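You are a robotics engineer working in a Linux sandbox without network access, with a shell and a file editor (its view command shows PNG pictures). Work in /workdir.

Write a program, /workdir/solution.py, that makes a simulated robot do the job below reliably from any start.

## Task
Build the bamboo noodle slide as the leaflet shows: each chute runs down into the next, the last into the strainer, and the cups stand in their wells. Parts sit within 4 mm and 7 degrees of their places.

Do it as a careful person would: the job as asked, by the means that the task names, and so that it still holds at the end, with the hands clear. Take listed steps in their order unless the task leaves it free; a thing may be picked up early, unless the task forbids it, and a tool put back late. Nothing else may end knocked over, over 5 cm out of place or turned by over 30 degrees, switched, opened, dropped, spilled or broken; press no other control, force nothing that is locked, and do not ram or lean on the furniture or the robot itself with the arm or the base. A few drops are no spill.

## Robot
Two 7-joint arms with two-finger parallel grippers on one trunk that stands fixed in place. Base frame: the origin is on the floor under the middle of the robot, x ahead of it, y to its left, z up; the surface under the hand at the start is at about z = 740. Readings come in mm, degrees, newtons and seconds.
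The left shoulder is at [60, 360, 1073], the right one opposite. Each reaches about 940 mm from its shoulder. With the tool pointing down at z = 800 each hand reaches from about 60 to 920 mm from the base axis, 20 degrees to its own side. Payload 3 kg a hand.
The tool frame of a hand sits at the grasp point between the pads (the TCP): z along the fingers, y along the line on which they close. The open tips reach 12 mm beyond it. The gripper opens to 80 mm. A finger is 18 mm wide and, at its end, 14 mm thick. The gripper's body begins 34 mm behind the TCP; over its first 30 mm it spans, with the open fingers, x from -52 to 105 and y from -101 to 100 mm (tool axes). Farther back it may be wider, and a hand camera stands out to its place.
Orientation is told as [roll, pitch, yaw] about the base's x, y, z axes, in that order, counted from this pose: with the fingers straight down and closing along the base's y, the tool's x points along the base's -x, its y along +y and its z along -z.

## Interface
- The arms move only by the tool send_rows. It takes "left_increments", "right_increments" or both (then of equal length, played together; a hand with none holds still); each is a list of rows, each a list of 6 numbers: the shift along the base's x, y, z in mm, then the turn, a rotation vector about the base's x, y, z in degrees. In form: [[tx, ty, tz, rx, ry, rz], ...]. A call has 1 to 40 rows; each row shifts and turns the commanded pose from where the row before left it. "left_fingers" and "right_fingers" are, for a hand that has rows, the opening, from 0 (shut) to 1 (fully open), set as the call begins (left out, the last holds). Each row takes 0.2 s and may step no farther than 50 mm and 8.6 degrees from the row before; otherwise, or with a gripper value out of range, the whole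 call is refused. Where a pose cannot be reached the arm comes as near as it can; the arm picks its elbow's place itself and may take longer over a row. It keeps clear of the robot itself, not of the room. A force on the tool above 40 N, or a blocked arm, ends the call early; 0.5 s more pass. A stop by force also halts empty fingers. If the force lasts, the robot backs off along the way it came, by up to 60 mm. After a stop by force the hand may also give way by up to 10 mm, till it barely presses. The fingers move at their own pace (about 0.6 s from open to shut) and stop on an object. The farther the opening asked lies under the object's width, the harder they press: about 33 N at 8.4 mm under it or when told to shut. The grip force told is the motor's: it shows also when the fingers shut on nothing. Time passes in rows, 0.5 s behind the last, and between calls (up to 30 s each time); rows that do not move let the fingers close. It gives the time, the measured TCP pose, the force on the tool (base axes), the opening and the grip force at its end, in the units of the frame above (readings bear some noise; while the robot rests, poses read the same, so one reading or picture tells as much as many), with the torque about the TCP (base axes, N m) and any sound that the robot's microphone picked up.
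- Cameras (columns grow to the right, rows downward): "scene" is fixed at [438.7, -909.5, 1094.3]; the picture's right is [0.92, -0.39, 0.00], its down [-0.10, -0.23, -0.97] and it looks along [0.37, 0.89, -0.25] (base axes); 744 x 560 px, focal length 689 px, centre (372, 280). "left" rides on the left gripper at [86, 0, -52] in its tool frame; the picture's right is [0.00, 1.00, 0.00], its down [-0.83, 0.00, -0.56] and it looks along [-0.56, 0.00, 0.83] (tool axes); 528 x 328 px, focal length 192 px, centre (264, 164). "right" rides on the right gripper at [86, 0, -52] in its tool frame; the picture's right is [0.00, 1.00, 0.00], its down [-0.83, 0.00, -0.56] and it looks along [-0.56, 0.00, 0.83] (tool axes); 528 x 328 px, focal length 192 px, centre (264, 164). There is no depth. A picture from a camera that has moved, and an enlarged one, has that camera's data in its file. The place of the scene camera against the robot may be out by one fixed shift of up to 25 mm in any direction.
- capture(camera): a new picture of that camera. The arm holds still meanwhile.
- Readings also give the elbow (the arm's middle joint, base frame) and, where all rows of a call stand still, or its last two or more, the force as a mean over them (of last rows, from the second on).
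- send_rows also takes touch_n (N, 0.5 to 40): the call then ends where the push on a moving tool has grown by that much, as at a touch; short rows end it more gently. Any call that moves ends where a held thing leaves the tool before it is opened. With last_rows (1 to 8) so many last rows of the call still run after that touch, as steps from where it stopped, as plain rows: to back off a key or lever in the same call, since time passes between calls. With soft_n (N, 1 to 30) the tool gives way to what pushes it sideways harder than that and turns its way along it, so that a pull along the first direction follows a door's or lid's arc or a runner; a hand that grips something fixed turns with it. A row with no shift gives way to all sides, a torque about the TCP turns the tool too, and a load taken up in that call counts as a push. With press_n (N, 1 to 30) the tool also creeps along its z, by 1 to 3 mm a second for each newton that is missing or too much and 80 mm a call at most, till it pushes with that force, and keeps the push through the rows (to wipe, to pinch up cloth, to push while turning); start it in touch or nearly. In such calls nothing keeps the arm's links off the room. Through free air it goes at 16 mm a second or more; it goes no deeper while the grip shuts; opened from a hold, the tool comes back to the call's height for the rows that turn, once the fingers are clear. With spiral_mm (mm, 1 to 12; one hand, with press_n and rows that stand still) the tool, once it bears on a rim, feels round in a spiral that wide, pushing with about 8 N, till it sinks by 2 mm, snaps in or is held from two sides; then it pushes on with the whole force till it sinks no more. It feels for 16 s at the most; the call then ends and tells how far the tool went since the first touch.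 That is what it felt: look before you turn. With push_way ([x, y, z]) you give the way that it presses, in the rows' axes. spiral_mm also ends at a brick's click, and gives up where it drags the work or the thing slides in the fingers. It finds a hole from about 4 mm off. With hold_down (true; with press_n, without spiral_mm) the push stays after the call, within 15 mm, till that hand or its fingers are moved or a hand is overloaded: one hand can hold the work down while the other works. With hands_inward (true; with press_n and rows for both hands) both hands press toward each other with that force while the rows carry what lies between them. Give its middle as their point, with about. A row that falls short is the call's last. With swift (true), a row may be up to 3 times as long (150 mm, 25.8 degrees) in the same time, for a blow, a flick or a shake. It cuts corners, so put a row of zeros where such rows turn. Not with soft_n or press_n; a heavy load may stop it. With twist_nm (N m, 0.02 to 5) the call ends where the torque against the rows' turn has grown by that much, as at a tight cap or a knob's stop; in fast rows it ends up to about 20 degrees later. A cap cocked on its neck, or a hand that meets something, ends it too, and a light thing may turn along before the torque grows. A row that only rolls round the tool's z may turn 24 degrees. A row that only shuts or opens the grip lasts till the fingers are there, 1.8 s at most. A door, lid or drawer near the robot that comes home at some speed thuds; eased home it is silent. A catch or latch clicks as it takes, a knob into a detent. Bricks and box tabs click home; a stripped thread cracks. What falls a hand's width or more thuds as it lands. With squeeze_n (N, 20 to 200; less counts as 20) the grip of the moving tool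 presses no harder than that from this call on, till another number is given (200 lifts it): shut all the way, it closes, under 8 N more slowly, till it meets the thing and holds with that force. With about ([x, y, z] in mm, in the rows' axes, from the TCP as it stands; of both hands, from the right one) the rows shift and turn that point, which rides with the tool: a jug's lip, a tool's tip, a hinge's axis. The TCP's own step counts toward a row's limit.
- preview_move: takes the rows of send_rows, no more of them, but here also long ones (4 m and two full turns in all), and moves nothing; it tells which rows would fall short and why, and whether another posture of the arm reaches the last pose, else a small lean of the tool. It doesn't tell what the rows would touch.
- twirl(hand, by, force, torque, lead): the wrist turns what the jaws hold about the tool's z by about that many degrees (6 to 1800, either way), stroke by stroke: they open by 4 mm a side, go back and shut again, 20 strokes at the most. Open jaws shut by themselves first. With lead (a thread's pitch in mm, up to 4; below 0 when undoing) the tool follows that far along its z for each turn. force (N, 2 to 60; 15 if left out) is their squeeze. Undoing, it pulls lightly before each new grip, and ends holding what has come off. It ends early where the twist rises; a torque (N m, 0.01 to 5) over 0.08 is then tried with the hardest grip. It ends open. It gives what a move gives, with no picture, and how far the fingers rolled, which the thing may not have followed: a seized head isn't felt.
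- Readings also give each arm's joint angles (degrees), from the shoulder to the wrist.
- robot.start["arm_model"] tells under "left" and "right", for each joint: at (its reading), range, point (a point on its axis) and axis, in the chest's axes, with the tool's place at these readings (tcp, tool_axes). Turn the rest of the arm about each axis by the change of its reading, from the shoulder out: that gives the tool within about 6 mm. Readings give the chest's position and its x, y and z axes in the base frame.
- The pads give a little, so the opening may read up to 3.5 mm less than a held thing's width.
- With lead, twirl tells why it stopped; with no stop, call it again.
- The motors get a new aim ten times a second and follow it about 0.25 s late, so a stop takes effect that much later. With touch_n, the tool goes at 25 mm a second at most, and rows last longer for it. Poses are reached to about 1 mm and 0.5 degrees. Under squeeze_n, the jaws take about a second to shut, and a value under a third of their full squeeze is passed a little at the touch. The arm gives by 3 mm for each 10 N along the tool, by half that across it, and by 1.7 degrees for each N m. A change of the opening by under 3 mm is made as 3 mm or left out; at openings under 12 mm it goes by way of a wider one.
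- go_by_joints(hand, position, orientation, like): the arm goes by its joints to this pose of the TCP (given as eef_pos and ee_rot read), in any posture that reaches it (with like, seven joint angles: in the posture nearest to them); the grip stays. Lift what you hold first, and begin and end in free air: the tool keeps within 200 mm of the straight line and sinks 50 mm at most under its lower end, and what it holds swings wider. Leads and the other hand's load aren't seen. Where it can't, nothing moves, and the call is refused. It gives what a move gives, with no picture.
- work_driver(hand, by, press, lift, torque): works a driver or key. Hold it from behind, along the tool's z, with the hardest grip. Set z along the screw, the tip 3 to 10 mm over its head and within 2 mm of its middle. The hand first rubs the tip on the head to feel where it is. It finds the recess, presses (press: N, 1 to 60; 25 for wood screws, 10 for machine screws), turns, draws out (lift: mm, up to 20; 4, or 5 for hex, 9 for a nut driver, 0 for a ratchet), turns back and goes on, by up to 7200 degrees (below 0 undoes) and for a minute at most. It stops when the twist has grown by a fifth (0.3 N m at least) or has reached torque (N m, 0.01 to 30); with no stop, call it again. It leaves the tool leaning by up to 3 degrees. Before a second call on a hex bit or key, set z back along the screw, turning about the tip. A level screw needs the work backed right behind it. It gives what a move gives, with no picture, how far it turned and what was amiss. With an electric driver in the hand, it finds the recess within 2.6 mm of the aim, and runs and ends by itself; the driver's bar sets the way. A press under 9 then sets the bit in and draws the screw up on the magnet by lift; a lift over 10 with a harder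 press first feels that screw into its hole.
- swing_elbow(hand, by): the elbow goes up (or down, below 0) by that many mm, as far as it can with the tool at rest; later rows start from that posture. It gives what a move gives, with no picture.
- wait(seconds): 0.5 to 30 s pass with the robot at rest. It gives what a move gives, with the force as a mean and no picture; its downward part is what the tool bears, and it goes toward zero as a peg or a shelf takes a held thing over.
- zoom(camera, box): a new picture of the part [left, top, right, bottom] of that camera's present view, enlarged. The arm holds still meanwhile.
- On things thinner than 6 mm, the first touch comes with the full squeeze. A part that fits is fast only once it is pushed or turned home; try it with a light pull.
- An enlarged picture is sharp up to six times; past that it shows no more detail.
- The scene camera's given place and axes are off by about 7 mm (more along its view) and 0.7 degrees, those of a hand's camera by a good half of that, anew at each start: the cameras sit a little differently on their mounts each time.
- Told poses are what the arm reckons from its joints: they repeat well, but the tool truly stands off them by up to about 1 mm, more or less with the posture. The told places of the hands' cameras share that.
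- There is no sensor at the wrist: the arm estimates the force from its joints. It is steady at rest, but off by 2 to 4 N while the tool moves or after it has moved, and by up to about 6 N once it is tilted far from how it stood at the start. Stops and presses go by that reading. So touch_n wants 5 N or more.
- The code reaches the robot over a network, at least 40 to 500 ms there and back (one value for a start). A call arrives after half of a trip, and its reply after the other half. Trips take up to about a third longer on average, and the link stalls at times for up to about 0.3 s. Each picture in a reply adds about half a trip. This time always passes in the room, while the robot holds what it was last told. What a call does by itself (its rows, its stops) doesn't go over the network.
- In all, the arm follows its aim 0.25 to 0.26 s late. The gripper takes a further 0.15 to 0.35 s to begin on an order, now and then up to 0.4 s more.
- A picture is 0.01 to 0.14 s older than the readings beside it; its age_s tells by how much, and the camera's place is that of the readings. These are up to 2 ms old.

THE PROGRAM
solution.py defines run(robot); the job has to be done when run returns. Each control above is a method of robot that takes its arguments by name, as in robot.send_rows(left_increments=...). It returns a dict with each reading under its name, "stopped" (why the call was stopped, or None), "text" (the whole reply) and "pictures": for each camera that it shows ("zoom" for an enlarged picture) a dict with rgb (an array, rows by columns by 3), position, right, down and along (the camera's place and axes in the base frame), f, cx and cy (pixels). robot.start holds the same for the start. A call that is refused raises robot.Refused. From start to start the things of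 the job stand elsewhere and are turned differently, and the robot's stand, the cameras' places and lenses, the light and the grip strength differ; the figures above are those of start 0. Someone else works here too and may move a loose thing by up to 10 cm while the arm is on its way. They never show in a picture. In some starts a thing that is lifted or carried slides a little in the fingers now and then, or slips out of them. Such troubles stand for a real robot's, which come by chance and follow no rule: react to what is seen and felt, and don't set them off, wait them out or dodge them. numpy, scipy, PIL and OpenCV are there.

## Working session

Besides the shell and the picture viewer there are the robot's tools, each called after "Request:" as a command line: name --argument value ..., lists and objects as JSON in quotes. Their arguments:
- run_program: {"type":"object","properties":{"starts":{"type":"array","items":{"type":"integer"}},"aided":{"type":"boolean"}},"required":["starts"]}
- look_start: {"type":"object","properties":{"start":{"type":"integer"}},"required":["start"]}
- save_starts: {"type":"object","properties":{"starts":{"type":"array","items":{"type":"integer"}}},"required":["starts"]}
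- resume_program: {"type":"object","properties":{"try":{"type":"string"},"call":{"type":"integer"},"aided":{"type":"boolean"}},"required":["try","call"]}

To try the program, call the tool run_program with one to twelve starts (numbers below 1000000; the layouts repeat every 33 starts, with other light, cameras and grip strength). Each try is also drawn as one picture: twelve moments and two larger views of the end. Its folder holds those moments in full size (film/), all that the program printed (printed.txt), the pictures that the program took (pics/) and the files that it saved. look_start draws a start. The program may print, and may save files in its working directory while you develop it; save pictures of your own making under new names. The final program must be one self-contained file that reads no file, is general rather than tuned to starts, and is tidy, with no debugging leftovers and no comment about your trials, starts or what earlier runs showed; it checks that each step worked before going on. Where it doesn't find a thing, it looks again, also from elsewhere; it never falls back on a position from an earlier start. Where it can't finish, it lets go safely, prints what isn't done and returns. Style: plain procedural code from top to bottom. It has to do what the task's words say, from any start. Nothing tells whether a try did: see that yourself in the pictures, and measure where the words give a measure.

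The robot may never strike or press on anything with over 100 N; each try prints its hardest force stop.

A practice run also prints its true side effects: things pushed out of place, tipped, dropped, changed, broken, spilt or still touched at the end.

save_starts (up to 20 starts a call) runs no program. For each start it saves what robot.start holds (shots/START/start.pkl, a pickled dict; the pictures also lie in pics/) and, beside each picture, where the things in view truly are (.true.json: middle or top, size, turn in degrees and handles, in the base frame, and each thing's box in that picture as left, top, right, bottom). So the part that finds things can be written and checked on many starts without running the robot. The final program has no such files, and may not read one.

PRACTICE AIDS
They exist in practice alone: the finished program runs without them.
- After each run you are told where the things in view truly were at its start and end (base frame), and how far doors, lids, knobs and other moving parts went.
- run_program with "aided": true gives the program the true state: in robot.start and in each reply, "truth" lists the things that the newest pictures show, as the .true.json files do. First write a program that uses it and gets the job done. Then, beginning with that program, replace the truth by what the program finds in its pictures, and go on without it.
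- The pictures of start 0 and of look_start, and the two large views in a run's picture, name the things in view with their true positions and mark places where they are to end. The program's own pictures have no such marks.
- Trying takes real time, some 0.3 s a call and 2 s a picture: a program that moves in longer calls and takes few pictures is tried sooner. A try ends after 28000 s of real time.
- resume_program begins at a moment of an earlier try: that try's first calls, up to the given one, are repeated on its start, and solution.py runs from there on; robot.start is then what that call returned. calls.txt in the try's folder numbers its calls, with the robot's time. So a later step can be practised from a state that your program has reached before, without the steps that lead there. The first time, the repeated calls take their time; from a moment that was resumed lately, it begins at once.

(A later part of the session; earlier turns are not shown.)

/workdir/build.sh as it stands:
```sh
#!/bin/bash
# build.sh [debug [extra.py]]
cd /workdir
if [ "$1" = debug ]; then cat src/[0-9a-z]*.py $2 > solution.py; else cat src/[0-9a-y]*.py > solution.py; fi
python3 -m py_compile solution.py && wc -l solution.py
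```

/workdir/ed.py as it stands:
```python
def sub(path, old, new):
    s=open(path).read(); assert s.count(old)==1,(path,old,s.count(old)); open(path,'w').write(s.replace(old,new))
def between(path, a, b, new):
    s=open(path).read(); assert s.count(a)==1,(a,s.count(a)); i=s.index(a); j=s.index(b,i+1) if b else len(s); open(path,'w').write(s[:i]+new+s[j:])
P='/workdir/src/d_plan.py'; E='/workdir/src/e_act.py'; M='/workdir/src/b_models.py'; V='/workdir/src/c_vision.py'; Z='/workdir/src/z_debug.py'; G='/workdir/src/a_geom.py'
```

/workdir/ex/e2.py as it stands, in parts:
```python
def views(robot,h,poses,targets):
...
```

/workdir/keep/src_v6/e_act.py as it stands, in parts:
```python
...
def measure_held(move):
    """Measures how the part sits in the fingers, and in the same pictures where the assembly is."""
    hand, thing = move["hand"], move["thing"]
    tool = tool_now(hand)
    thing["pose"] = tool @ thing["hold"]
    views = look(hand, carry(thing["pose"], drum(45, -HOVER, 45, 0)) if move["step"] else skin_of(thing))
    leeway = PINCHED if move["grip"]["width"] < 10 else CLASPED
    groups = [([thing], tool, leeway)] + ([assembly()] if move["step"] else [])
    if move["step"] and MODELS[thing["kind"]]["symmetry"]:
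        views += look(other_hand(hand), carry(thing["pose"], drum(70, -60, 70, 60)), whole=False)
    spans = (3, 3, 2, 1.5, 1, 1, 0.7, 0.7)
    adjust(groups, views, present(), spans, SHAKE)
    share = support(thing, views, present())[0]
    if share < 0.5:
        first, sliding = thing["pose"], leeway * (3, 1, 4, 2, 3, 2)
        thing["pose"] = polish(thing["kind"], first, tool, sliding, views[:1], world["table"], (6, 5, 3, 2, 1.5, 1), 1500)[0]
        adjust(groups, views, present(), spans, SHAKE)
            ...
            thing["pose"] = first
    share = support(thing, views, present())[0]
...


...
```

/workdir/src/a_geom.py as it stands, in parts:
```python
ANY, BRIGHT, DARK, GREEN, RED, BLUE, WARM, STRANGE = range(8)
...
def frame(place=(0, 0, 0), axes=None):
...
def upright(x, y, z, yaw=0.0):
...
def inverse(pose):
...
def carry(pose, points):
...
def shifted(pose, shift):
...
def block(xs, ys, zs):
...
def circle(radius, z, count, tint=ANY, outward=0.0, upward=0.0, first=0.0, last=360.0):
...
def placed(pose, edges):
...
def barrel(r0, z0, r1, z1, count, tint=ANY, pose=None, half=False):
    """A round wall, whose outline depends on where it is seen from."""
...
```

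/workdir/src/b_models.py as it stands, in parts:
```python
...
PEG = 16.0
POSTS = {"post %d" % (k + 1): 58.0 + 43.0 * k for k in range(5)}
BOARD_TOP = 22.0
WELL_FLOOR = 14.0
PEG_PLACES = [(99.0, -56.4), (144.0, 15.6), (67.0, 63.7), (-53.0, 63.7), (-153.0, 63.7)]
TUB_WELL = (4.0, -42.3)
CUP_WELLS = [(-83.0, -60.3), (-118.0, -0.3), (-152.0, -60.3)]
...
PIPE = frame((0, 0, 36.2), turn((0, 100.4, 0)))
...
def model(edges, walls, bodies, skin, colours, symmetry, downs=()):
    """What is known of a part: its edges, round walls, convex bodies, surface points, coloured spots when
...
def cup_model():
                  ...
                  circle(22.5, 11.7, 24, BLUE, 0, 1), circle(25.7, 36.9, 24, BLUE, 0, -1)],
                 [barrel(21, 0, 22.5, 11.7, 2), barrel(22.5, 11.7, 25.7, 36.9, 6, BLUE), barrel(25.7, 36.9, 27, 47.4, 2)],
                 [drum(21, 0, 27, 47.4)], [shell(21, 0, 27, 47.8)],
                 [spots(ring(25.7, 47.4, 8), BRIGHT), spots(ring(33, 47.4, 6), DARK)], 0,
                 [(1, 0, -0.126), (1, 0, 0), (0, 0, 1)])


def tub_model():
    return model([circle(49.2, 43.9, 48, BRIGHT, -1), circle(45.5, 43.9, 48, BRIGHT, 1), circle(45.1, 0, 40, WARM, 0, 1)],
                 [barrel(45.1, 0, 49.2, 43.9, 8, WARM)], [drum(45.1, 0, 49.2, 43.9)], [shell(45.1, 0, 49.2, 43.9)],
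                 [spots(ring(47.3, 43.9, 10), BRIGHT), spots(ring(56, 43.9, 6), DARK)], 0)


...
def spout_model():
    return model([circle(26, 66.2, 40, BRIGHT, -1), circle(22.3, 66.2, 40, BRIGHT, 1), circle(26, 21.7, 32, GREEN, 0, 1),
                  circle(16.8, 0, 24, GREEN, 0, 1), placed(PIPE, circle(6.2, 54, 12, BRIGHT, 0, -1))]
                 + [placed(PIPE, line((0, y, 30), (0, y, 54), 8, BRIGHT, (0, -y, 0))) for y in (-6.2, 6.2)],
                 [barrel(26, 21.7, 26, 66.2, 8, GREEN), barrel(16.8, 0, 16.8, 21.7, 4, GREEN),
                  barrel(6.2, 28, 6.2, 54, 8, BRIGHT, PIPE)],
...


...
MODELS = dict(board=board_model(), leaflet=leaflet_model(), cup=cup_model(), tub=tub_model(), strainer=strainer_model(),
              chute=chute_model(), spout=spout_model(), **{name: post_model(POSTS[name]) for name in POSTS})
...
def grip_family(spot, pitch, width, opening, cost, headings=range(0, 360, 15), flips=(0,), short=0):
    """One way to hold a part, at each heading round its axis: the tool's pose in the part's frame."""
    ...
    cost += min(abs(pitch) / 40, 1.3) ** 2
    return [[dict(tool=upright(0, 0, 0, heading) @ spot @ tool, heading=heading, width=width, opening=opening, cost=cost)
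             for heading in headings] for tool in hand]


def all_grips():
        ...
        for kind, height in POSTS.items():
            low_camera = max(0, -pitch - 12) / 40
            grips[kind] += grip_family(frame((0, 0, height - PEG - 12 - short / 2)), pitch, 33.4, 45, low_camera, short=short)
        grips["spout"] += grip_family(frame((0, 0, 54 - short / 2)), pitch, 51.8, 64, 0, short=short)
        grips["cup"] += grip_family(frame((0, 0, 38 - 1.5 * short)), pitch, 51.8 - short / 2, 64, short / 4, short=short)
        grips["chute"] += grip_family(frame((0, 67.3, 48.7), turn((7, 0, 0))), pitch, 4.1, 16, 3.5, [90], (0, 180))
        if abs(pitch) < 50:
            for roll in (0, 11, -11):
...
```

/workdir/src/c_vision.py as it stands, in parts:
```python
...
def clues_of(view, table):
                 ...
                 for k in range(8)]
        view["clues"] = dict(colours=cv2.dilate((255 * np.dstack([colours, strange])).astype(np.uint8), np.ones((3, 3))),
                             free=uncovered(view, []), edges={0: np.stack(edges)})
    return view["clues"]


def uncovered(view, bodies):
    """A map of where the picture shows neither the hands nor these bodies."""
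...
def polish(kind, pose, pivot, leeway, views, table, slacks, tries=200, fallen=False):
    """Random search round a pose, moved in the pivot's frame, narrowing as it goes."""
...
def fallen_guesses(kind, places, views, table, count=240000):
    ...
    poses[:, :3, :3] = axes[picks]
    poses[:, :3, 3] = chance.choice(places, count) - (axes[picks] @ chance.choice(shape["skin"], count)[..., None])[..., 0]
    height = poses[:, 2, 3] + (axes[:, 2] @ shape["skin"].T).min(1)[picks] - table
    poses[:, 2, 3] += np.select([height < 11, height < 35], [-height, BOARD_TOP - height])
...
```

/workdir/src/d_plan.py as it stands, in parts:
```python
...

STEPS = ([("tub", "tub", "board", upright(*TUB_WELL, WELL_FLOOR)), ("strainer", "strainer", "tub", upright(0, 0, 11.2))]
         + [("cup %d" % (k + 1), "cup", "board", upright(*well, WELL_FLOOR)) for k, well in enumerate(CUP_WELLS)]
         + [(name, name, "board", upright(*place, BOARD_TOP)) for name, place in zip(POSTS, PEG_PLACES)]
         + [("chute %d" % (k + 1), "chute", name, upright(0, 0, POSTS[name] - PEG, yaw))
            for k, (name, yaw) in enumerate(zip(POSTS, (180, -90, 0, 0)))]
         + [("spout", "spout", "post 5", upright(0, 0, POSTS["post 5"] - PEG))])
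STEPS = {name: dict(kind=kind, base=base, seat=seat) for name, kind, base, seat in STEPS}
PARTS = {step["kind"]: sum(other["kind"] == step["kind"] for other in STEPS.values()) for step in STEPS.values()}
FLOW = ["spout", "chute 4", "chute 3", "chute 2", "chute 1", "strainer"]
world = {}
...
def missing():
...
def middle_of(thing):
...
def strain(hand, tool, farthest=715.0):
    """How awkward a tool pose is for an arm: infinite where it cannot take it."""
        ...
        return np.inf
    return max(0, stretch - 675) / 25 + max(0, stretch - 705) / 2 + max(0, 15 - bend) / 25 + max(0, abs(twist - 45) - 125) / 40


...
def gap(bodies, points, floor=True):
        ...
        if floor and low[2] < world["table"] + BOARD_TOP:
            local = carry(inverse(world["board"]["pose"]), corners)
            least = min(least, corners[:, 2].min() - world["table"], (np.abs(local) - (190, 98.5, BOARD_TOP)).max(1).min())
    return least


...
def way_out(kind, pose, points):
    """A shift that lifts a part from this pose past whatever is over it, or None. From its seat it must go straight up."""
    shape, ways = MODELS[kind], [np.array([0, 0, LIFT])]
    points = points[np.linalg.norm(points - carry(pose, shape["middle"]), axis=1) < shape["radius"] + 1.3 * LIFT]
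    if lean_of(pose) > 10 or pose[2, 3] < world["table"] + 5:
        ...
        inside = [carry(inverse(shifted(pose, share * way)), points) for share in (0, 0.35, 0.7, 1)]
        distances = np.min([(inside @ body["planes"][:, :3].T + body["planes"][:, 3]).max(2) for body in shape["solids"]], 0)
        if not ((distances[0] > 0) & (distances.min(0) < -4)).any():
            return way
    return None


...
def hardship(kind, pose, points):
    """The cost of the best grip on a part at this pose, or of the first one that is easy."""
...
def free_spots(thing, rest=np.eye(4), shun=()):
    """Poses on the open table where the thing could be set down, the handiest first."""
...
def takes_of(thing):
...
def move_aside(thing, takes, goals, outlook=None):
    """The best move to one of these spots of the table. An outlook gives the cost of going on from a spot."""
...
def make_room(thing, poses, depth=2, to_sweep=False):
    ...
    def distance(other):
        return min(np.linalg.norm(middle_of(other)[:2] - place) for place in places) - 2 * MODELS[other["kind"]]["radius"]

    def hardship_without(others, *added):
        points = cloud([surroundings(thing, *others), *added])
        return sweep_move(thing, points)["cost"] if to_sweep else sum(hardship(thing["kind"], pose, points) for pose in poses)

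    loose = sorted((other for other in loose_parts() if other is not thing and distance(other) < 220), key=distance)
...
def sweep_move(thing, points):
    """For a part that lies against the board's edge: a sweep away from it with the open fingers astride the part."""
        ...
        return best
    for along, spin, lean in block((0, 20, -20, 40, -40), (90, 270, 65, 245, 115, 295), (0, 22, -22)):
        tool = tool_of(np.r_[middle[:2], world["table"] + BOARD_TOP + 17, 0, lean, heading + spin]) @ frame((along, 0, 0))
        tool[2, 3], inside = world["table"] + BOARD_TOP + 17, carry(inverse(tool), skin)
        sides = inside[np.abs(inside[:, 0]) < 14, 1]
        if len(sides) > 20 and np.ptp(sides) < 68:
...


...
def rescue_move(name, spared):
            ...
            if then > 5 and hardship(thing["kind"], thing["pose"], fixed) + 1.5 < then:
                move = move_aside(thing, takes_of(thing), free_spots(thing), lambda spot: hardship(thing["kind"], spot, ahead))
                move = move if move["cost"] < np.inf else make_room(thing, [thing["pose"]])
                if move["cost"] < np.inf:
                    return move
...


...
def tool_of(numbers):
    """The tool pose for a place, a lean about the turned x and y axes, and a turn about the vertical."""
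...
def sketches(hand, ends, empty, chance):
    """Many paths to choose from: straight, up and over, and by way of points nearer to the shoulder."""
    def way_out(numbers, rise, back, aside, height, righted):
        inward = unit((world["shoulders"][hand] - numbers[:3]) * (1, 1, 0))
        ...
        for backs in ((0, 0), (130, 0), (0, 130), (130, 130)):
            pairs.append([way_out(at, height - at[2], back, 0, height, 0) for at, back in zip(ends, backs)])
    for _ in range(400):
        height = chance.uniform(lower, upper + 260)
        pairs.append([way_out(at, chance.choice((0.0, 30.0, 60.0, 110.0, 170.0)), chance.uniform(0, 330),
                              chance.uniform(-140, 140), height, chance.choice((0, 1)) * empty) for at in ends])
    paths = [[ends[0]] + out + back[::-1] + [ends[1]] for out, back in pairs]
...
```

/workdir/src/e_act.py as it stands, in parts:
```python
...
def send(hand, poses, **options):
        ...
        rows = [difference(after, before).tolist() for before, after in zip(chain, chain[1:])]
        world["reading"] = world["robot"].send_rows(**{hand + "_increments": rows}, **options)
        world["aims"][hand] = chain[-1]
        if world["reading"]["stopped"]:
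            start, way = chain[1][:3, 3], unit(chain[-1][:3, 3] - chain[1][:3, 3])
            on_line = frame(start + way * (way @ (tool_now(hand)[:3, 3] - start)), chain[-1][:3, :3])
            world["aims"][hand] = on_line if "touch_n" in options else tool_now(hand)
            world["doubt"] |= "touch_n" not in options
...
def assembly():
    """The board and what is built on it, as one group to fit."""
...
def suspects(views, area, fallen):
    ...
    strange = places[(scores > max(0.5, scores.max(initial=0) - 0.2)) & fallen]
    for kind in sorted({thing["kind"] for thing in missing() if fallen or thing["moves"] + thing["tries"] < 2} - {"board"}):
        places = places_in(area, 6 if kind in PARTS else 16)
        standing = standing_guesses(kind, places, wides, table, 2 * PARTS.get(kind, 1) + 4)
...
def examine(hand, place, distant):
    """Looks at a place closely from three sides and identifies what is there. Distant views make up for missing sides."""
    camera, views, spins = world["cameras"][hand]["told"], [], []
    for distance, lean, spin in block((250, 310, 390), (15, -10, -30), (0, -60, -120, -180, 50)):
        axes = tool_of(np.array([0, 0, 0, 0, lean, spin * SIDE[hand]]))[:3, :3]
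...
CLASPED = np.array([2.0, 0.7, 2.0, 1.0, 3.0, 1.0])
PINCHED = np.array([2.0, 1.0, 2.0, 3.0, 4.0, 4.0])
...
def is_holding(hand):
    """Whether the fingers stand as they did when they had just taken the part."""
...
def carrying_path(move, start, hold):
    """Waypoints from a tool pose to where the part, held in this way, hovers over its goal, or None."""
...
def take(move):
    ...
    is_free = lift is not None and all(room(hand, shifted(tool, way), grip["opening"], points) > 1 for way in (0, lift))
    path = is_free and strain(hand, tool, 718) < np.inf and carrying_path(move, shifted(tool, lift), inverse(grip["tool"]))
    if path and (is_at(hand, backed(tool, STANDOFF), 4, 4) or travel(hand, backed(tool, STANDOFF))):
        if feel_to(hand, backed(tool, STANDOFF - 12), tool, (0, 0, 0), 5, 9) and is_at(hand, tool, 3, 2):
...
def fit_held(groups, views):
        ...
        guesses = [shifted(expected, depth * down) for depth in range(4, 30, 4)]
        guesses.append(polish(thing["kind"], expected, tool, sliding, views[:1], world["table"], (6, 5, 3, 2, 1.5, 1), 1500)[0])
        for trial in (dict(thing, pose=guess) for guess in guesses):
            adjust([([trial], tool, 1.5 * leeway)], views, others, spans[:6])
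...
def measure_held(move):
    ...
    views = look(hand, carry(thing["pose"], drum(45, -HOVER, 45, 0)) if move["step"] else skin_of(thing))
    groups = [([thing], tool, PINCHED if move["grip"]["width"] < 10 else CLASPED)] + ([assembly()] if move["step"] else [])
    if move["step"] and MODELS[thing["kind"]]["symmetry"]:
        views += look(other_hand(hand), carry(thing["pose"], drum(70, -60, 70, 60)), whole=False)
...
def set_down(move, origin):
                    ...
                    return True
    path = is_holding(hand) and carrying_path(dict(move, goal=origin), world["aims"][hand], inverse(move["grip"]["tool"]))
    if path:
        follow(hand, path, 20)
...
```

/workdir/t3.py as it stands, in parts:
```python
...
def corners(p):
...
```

```bash
cd /workdir && cat > /tmp/e1.py <<'EOF'
import sys; sys.path.insert(0,'/workdir')
from ed import *
# models
sub(M,'''                 [barrel(21, 0, 22.5, 11.7, 2), barrel(22.5, 11.7, 25.7, 36.9, 6, BLUE), barrel(25.7, 36.9, 27, 47.4, 2)],
''','''                 [barrel(21, 0, 22.5, 11.7, 2), barrel(22.5, 11.7, 25.7, 36.9, 6, BLUE),
                  barrel(25.7, 36.9, 27, 47.4, 2)],
''')
sub(M,'''    return model([circle(49.2, 43.9, 48, BRIGHT, -1), circle(45.5, 43.9, 48, BRIGHT, 1), circle(45.1, 0, 40, WARM, 0, 1)],
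''','''    return model([circle(49.2, 43.9, 48, BRIGHT, -1), circle(45.5, 43.9, 48, BRIGHT, 1),
                  circle(45.1, 0, 40, WARM, 0, 1)],
''')
sub(M,'''    return model([circle(26, 66.2, 40, BRIGHT, -1), circle(22.3, 66.2, 40, BRIGHT, 1), circle(26, 21.7, 32, GREEN, 0, 1),
                  circle(16.8, 0, 24, GREEN, 0, 1), placed(PIPE, circle(6.2, 54, 12, BRIGHT, 0, -1))]
''','''    return model([circle(26, 66.2, 40, BRIGHT, -1), circle(22.3, 66.2, 40, BRIGHT, 1),
                  circle(26, 21.7, 32, GREEN, 0, 1), circle(16.8, 0, 24, GREEN, 0, 1),
                  placed(PIPE, circle(6.2, 54, 12, BRIGHT, 0, -1))]
''')
sub(M,'''    return [[dict(tool=upright(0, 0, 0, heading) @ spot @ tool, heading=heading, width=width, opening=opening, cost=cost)
             for heading in headings] for tool in hand]
''','''    return [[dict(tool=upright(0, 0, 0, heading) @ spot @ tool, heading=heading, width=width, opening=opening,
                  cost=cost) for heading in headings] for tool in hand]
''')
sub(M,'''            low_camera = max(0, -pitch - 12) / 40
            grips[kind] += grip_family(frame((0, 0, height - PEG - 12 - short / 2)), pitch, 33.4, 45, low_camera, short=short)
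''','''            spot, low_camera = frame((0, 0, height - PEG - 12 - short / 2)), max(0, -pitch - 12) / 40
            grips[kind] += grip_family(spot, pitch, 33.4, 45, low_camera, short=short)
''')
sub(M,'''        grips["cup"] += grip_family(frame((0, 0, 38 - 1.5 * short)), pitch, 51.8 - short / 2, 64, short / 4, short=short)
''','''        grips["cup"] += grip_family(frame((0, 0, 38 - 1.5 * short)), pitch, 51.8 - short / 2, 64, short / 4,
                                    short=short)
''')
# vision
sub(V,'''        view["clues"] = dict(colours=cv2.dilate((255 * np.dstack([colours, strange])).astype(np.uint8), np.ones((3, 3))),
                             free=uncovered(view, []), edges={0: np.stack(edges)})
''','''        maps = cv2.dilate((255 * np.dstack([colours, strange])).astype(np.uint8), np.ones((3, 3)))
        view["clues"] = dict(colours=maps, free=uncovered(view, []), edges={0: np.stack(edges)})
''')
sub(V,'''    poses[:, :3, 3] = chance.choice(places, count) - (axes[picks] @ chance.choice(shape["skin"], count)[..., None])[..., 0]
''','''    anchors, points = chance.choice(places, count), chance.choice(shape["skin"], count)
    poses[:, :3, 3] = anchors - (axes[picks] @ points[..., None])[..., 0]
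''')
# plan
sub(P,'''STEPS = ([("tub", "tub", "board", upright(*TUB_WELL, WELL_FLOOR)), ("strainer", "strainer", "tub", upright(0, 0, 11.2))]
         + [("cup %d" % (k + 1), "cup", "board", upright(*well, WELL_FLOOR)) for k, well in enumerate(CUP_WELLS)]
         + [(name, name, "board", upright(*place, BOARD_TOP)) for name, place in zip(POSTS, PEG_PLACES)]
         + [("chute %d" % (k + 1), "chute", name, upright(0, 0, POSTS[name] - PEG, yaw))
            for k, (name, yaw) in enumerate(zip(POSTS, (180, -90, 0, 0)))]
         + [("spout", "spout", "post 5", upright(0, 0, POSTS["post 5"] - PEG))])
STEPS = {name: dict(kind=kind, base=base, seat=seat) for name, kind, base, seat in STEPS}
''','''def leaflet_steps():
    """The steps in the leaflet's order: for each the kind of part, what it goes on, and its pose on that."""
    rows = [("tub", "tub", "board", upright(*TUB_WELL, WELL_FLOOR)),
            ("strainer", "strainer", "tub", upright(0, 0, 11.2))]
    rows += [("cup %d" % (k + 1), "cup", "board", upright(*well, WELL_FLOOR)) for k, well in enumerate(CUP_WELLS)]
    rows += [(name, name, "board", upright(*place, BOARD_TOP)) for name, place in zip(POSTS, PEG_PLACES)]
    rows += [("chute %d" % (k + 1), "chute", name, upright(0, 0, POSTS[name] - PEG, yaw))
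             for k, (name, yaw) in enumerate(zip(POSTS, (180, -90, 0, 0)))]
    rows += [("spout", "spout", "post 5", upright(0, 0, POSTS["post 5"] - PEG))]
    return {name: dict(kind=kind, base=base, seat=seat) for name, kind, base, seat in rows}


STEPS = leaflet_steps()
''')
sub(P,'''    return max(0, stretch - 675) / 25 + max(0, stretch - 705) / 2 + max(0, 15 - bend) / 25 + max(0, abs(twist - 45) - 125) / 40
''','''    return (max(0, stretch - 675) / 25 + max(0, stretch - 705) / 2 + max(0, 15 - bend) / 25
            + max(0, abs(twist - 45) - 125) / 40)
''')
sub(P,'''            local = carry(inverse(world["board"]["pose"]), corners)
            least = min(least, corners[:, 2].min() - world["table"], (np.abs(local) - (190, 98.5, BOARD_TOP)).max(1).min())
''','''            outside = np.abs(carry(inverse(world["board"]["pose"]), corners)) - (190, 98.5, BOARD_TOP)
            least = min(least, corners[:, 2].min() - world["table"], outside.max(1).min())
''')
sub(P,'''    """A shift that lifts a part from this pose past whatever is over it, or None. From its seat it must go straight up."""
''','''    """A shift that lifts a part from this pose past whatever is over it, or None. From its seat it must go
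    straight up."""
''')
sub(P,'''        distances = np.min([(inside @ body["planes"][:, :3].T + body["planes"][:, 3]).max(2) for body in shape["solids"]], 0)
''','''        distances = np.min([(inside @ body["planes"][:, :3].T + body["planes"][:, 3]).max(2)
                            for body in shape["solids"]], 0)
''')
sub(P,'''        return min(np.linalg.norm(middle_of(other)[:2] - place) for place in places) - 2 * MODELS[other["kind"]]["radius"]
''','''        return cdist([middle_of(other)[:2]], places).min() - 2 * MODELS[other["kind"]]["radius"]
''')
sub(P,'''        return sweep_move(thing, points)["cost"] if to_sweep else sum(hardship(thing["kind"], pose, points) for pose in poses)
''','''        if to_sweep:
            return sweep_move(thing, points)["cost"]
        return sum(hardship(thing["kind"], pose, points) for pose in poses)
''')
sub(P,'''    for along, spin, lean in block((0, 20, -20, 40, -40), (90, 270, 65, 245, 115, 295), (0, 22, -22)):
        tool = tool_of(np.r_[middle[:2], world["table"] + BOARD_TOP + 17, 0, lean, heading + spin]) @ frame((along, 0, 0))
        tool[2, 3], inside = world["table"] + BOARD_TOP + 17, carry(inverse(tool), skin)
''','''    height = world["table"] + BOARD_TOP + 17
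    for along, spin, lean in block((0, 20, -20, 40, -40), (90, 270, 65, 245, 115, 295), (0, 22, -22)):
        tool = tool_of(np.r_[middle[:2], height, 0, lean, heading + spin]) @ frame((along, 0, 0))
        tool[2, 3], inside = height, carry(inverse(tool), skin)
''')
sub(P,'''                move = move_aside(thing, takes_of(thing), free_spots(thing), lambda spot: hardship(thing["kind"], spot, ahead))
''','''                move = move_aside(thing, takes_of(thing), free_spots(thing),
                                  lambda spot: hardship(thing["kind"], spot, ahead))
''')
sub(P,'''    def way_out(numbers, rise, back, aside, height, righted):''','''    def departure(numbers, rise, back, aside, height, righted):''')
sub(P,'''pairs.append([way_out(at, height - at[2]''','''pairs.append([departure(at, height - at[2]''')
sub(P,'''        pairs.append([way_out(at, chance.choice((0.0, 30.0, 60.0, 110.0, 170.0)), chance.uniform(0, 330),
                              chance.uniform''','''        pairs.append([departure(at, chance.choice((0.0, 30.0, 60.0, 110.0, 170.0)), chance.uniform(0, 330),
                                chance.uniform''')
# act
sub(E,'''    for kind in sorted({thing["kind"] for thing in missing() if fallen or thing["moves"] + thing["tries"] < 2} - {"board"}):
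''','''    kinds = {thing["kind"] for thing in missing() if fallen or thing["moves"] + thing["tries"] < 2}
    for kind in sorted(kinds - {"board"}):
''')
sub(E,'''    """Looks at a place closely from three sides and identifies what is there. Distant views make up for missing sides."""
''','''    """Looks at a place closely from three sides and identifies what is there. Distant views make up for
    missing sides."""
''')
sub(E,'''    path = is_free and strain(hand, tool, 718) < np.inf and carrying_path(move, shifted(tool, lift), inverse(grip["tool"]))
''','''    is_in_reach = strain(hand, tool, 718) < np.inf
    path = is_free and is_in_reach and carrying_path(move, shifted(tool, lift), inverse(grip["tool"]))
''')
sub(E,'''        guesses.append(polish(thing["kind"], expected, tool, sliding, views[:1], world["table"], (6, 5, 3, 2, 1.5, 1), 1500)[0])
''','''        slacks = (6, 5, 3, 2, 1.5, 1)
        guesses.append(polish(thing["kind"], expected, tool, sliding, views[:1], world["table"], slacks, 1500)[0])
''')
sub(E,'''    groups = [([thing], tool, PINCHED if move["grip"]["width"] < 10 else CLASPED)] + ([assembly()] if move["step"] else [])
''','''    leeway = PINCHED if move["grip"]["width"] < 10 else CLASPED
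    groups = [([thing], tool, leeway)] + ([assembly()] if move["step"] else [])
''')
sub(E,'''    path = is_holding(hand) and carrying_path(dict(move, goal=origin), world["aims"][hand], inverse(move["grip"]["tool"]))
''','''    back = dict(move, goal=origin)
    path = is_holding(hand) and carrying_path(back, world["aims"][hand], inverse(move["grip"]["tool"]))
''')
sub(E,'''        world["reading"] = world["robot"].send_rows(**{hand + "_increments": rows}, **options)
        world["aims"][hand] = chain[-1]
''','''        try:
            world["reading"] = world["robot"].send_rows(**{hand + "_increments": rows}, **options)
        except world["robot"].Refused:
            return False
        world["aims"][hand] = chain[-1]
''')
EOF
./py /tmp/e1.py && ./build.sh && awk 'length>120 {print FILENAME": "FNR": "length}' src/[0-9a-y]*.py; cat src/z_debug.py; cat py
```

```text
1971 solution.py


# ---- debug layer (development only)
import builtins, pickle, time, traceback, functools
np.set_printoptions(suppress=True, linewidth=200, precision=1)
_f = open('out.txt', 'w'); _depth = [0]; _n = [0]; _t0 = time.time()
def log(*a): builtins.print('%5.0f' % world.get('reading', {}).get('time', 0), ' ' * _depth[0], *a, file=_f, flush=True)
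def _short(a):
    if isinstance(a, dict) and 'grip' in a:
        g = a['grip']; return '<%s %s w%d lean%d hd%d step=%s cost%.1f at %s goal %s>' % (a['hand'], a['thing']['kind'], g['width'], np.degrees(np.arccos(min(1, -g['tool'][2, 2]))), g.get('heading', 0), a.get('step'), a['cost'], _short(a['thing']['pose']), _short(a['goal']))
    if isinstance(a, dict) and 'kind' in a and 'pose' in a: return '<%s %s>' % (a['kind'], _short(a['pose']))
    if isinstance(a, np.ndarray) and a.shape == (4, 4): return '(%.1f,%.1f,%.1f|y%.1f l%.1f)' % (*a[:3, 3], yaw_of(a), lean_of(a))
    if isinstance(a, list): return '[%d]' % len(a)
    if isinstance(a, tuple): return '(' + ','.join(_short(x) for x in a) + ')'
    if isinstance(a, (float, np.floating)): return '%.2f' % a
    return str(a)[:60]
def _wrap(name, before=True, after=None):
    fn = globals()[name]
    @functools.wraps(fn)
    def w(*a, **k):
        if before: log(name, *[_short(x) for x in a])
        _depth[0] += 1; t = time.process_time()
        try: r = fn(*a, **k)
        finally: _depth[0] -= 1
        t = time.process_time() - t
        if after:
            after(r, *a, **k)
            if t > 8 and name != 'follow': log('cpu', name, '%.0f' % t)
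        elif not before or (r is not None and r is not True): log(name, '->', _short(r), *([] if before else [_short(x) for x in a]), 'cpu %.0f' % t if t > 3 else '')
        return r
    globals()[name] = w
class _Robot:
    def __init__(s, r): s.Refused = r.Refused; s.r = r; s.start = r.start; s.calls = 0
    def __getattr__(s, name):
        def f(**k):
            r = getattr(s.r, name)(**k); s.calls += 1
            if name == 'send_rows' and (r['stopped'] or 'touch_n' in k):
                h = 'left' if 'left_increments' in k else 'right'
                log('  #%d' % s.calls, 'STOP' if r['stopped'] else 'no touch', str(r['stopped'])[:150], r[h + '_eef_pos'], 'F', r[h + '_force'], 'o', r[h + '_opening'])
            if 'sound' in str(r.get('text', '')).lower() and name == 'send_rows': log('  SOUND', [l for l in r['text'].split('\n') if 'sound' in l.lower()])
            if name == 'go_by_joints': log('NOTE go_by_joints', r[k['hand'] + '_joint angles'])
            if 'truth' in r and name == 'capture': s.truth = r['truth']
            return r
        return f
def _after_look(views, hand, *s, **k):
    _n[0] += 1
    slim = [dict({k: v for k, v in view.items() if k not in ('logs', 'clues')}, jpg=cv2.imencode('.png', view['raw'][..., ::-1])[1], raw=None) for view in views]
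    pickle.dump(dict(views=slim, things=[{k: v for k, v in t.items() if k != 'failed'} for t in world['things']], table=world['table'], reading={k: v for k, v in world['reading'].items() if k != 'pictures'}, truth=getattr(world['robot'], 'truth', None)), open('look%03d.pkl' % _n[0], 'wb'))
    log('look%03d' % _n[0], '#%d' % world['robot'].calls, hand, numbers_of(hand, tool_now(hand)), [int(v['f']) for v in views], 'o', opening_now(hand), 'q', np.round(world['reading'][hand + '_joint angles'][3:]))
_view_of = view_of
def view_of(picture, *a): return dict(_view_of(picture, *a), raw=np.asarray(picture['rgb']))
def _after_held(r, move):
    th = move['thing']; d = difference(th['hold'] @ move['grip']['tool'], np.eye(4))
    log('held', r, 'slip(tool)', d, 'pose', _short(th['pose']), 'board', _short(world['board']['pose']), 'sup', _last.get(id(th)))
_last = {}
def _after_support(r, thing, *a, **k): _last[id(thing)] = (round(float(r[0]), 2), r[1])
def _after_travel(r, hand, path, pace):
    tool = tool_of(path[-1]); d = difference(tool_now(hand), tool)
    if not r or np.abs(d).max() > 2: log('travel', r, hand, numbers_of(hand, tool), 'err', d, world['reading'][hand + '_joint angles'])
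def _after_map(r, views):
    if not r: log('check_map lost', [(_short(t), _last.get(id(t))) for t in world['things'] if t['lost']])
def _after_identify(r, *a): log('identified', *[_short(t) + ('LOST' if t['lost'] else '') for t in world['things'] if t['step'] in (None, 'board')], [c['mount'] for c in world['cameras'].values()])
def _after_seat(r, name, thing, views):
    if r or any(thing is t for t in world['things']): log('check_seat', name, r, difference(thing['pose'], nearest_like(seat_of(name), thing)), _last.get(id(thing)))
def _after_fingers(r, hand, o):
    if o == 0: log('closed', opening_now(hand), world['reading'][hand + '_grasp_force'], world['reading'][hand + '_force'])
def _after_settle(r, hand, tool):
    if not is_at(hand, tool, .6, .4): log('settle', r, difference(tool_now(hand), tool), world['reading'][hand + '_joint angles'])
def _after_feel(r, hand, start, end, point, *a):
    log('felt', r, 'off at point', carry(tool_now(hand), point) - carry(end, point), 'track', difference(tool_now(hand), world['aims'][hand]))
def _after_route(r, *a):
    if r[0] is None: log('NO ROUTE', a[0], numbers_of(a[0], a[1]), numbers_of(a[0], a[2]))
    elif r[1] < 6: log('NOTE tight route', r[1])
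for _name in ('sweep', 'carry_out', 'search', 'set_down', 'survey', 'examine', 'inspect', 'lower_until_borne'): _wrap(_name)
def _after_fit(r, thing, *a): log('fit_loose', _short(thing))
def _after_next(r, *a):
    todo = [n for n in STEPS if not is_done(n)]
    if r is None and todo: log('NOTE no move for', todo)
    if world['reading']['time'] > 2400: raise RuntimeError('sim time cap')
def _after_suspects(r, views, area, fallen): log('suspects', np.round(area), fallen, *['%.2f%s' % (m, _short(t)) for m, t in r[:8]])
def _after_borne(r, thing, views):
    if not r and _last.get(id(thing))[0] > 0.25: log('not borne out', _short(thing), _last.get(id(thing)))
for _name, _fn in dict(fit_loose=_after_fit, next_move=_after_next, suspects=_after_suspects, is_borne_out=_after_borne).items(): _wrap(_name, False, _fn)
def _only_false(name):
    _wrap(name, False, lambda r, *a, **k: None if r else log(name, 'FAILED'))
for _name in ('take', 'put', 'approach', 'park'): _only_false(_name)
for _name, _fn in dict(look=_after_look, measure_held=_after_held, support=_after_support, follow=_after_travel, check_map=_after_map, identify=_after_identify, check_seat=_after_seat, set_fingers=_after_fingers, feel_to=_after_feel, route=_after_route).items(): _wrap(_name, False, _fn)
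_run = run
def run(robot):
    try: _run(_Robot(robot))
    except Exception:
        log(traceback.format_exc()); raise
    log('END real %.0f cpu %.0f' % (time.time() - _t0, time.process_time()))
#!/bin/bash
PYTHONPATH=/workdir:$PYTHONPATH exec python3 "$@"
```

```bash
cd /workdir && time ./py t5.py 0 1 2>&1 | tail -60
```

```text
0 40s 18mv [post 1>600,35] l 3.1 w33 l0; [post 2>600,-35] l 1.7 w33 l12; [chute>640,245] r 4.4 w4 l23; worst 4s
1 41s 17mv [post 1>620,-35] l 1.0 w33 l12; [post 2>640,-35] l 0.2 w33 l0; post 3 l 4.0 w33 l51; chute 3 r 6.1 w4 l24; worst 5s
real	1m23.078s
user	1m22.786s
sys	0m0.085s
```

```bash
cd /workdir && mkdir -p keep/src_v9 && cp src/*.py keep/src_v9/ && ./build.sh debug
```

```text
2064 solution.py
```

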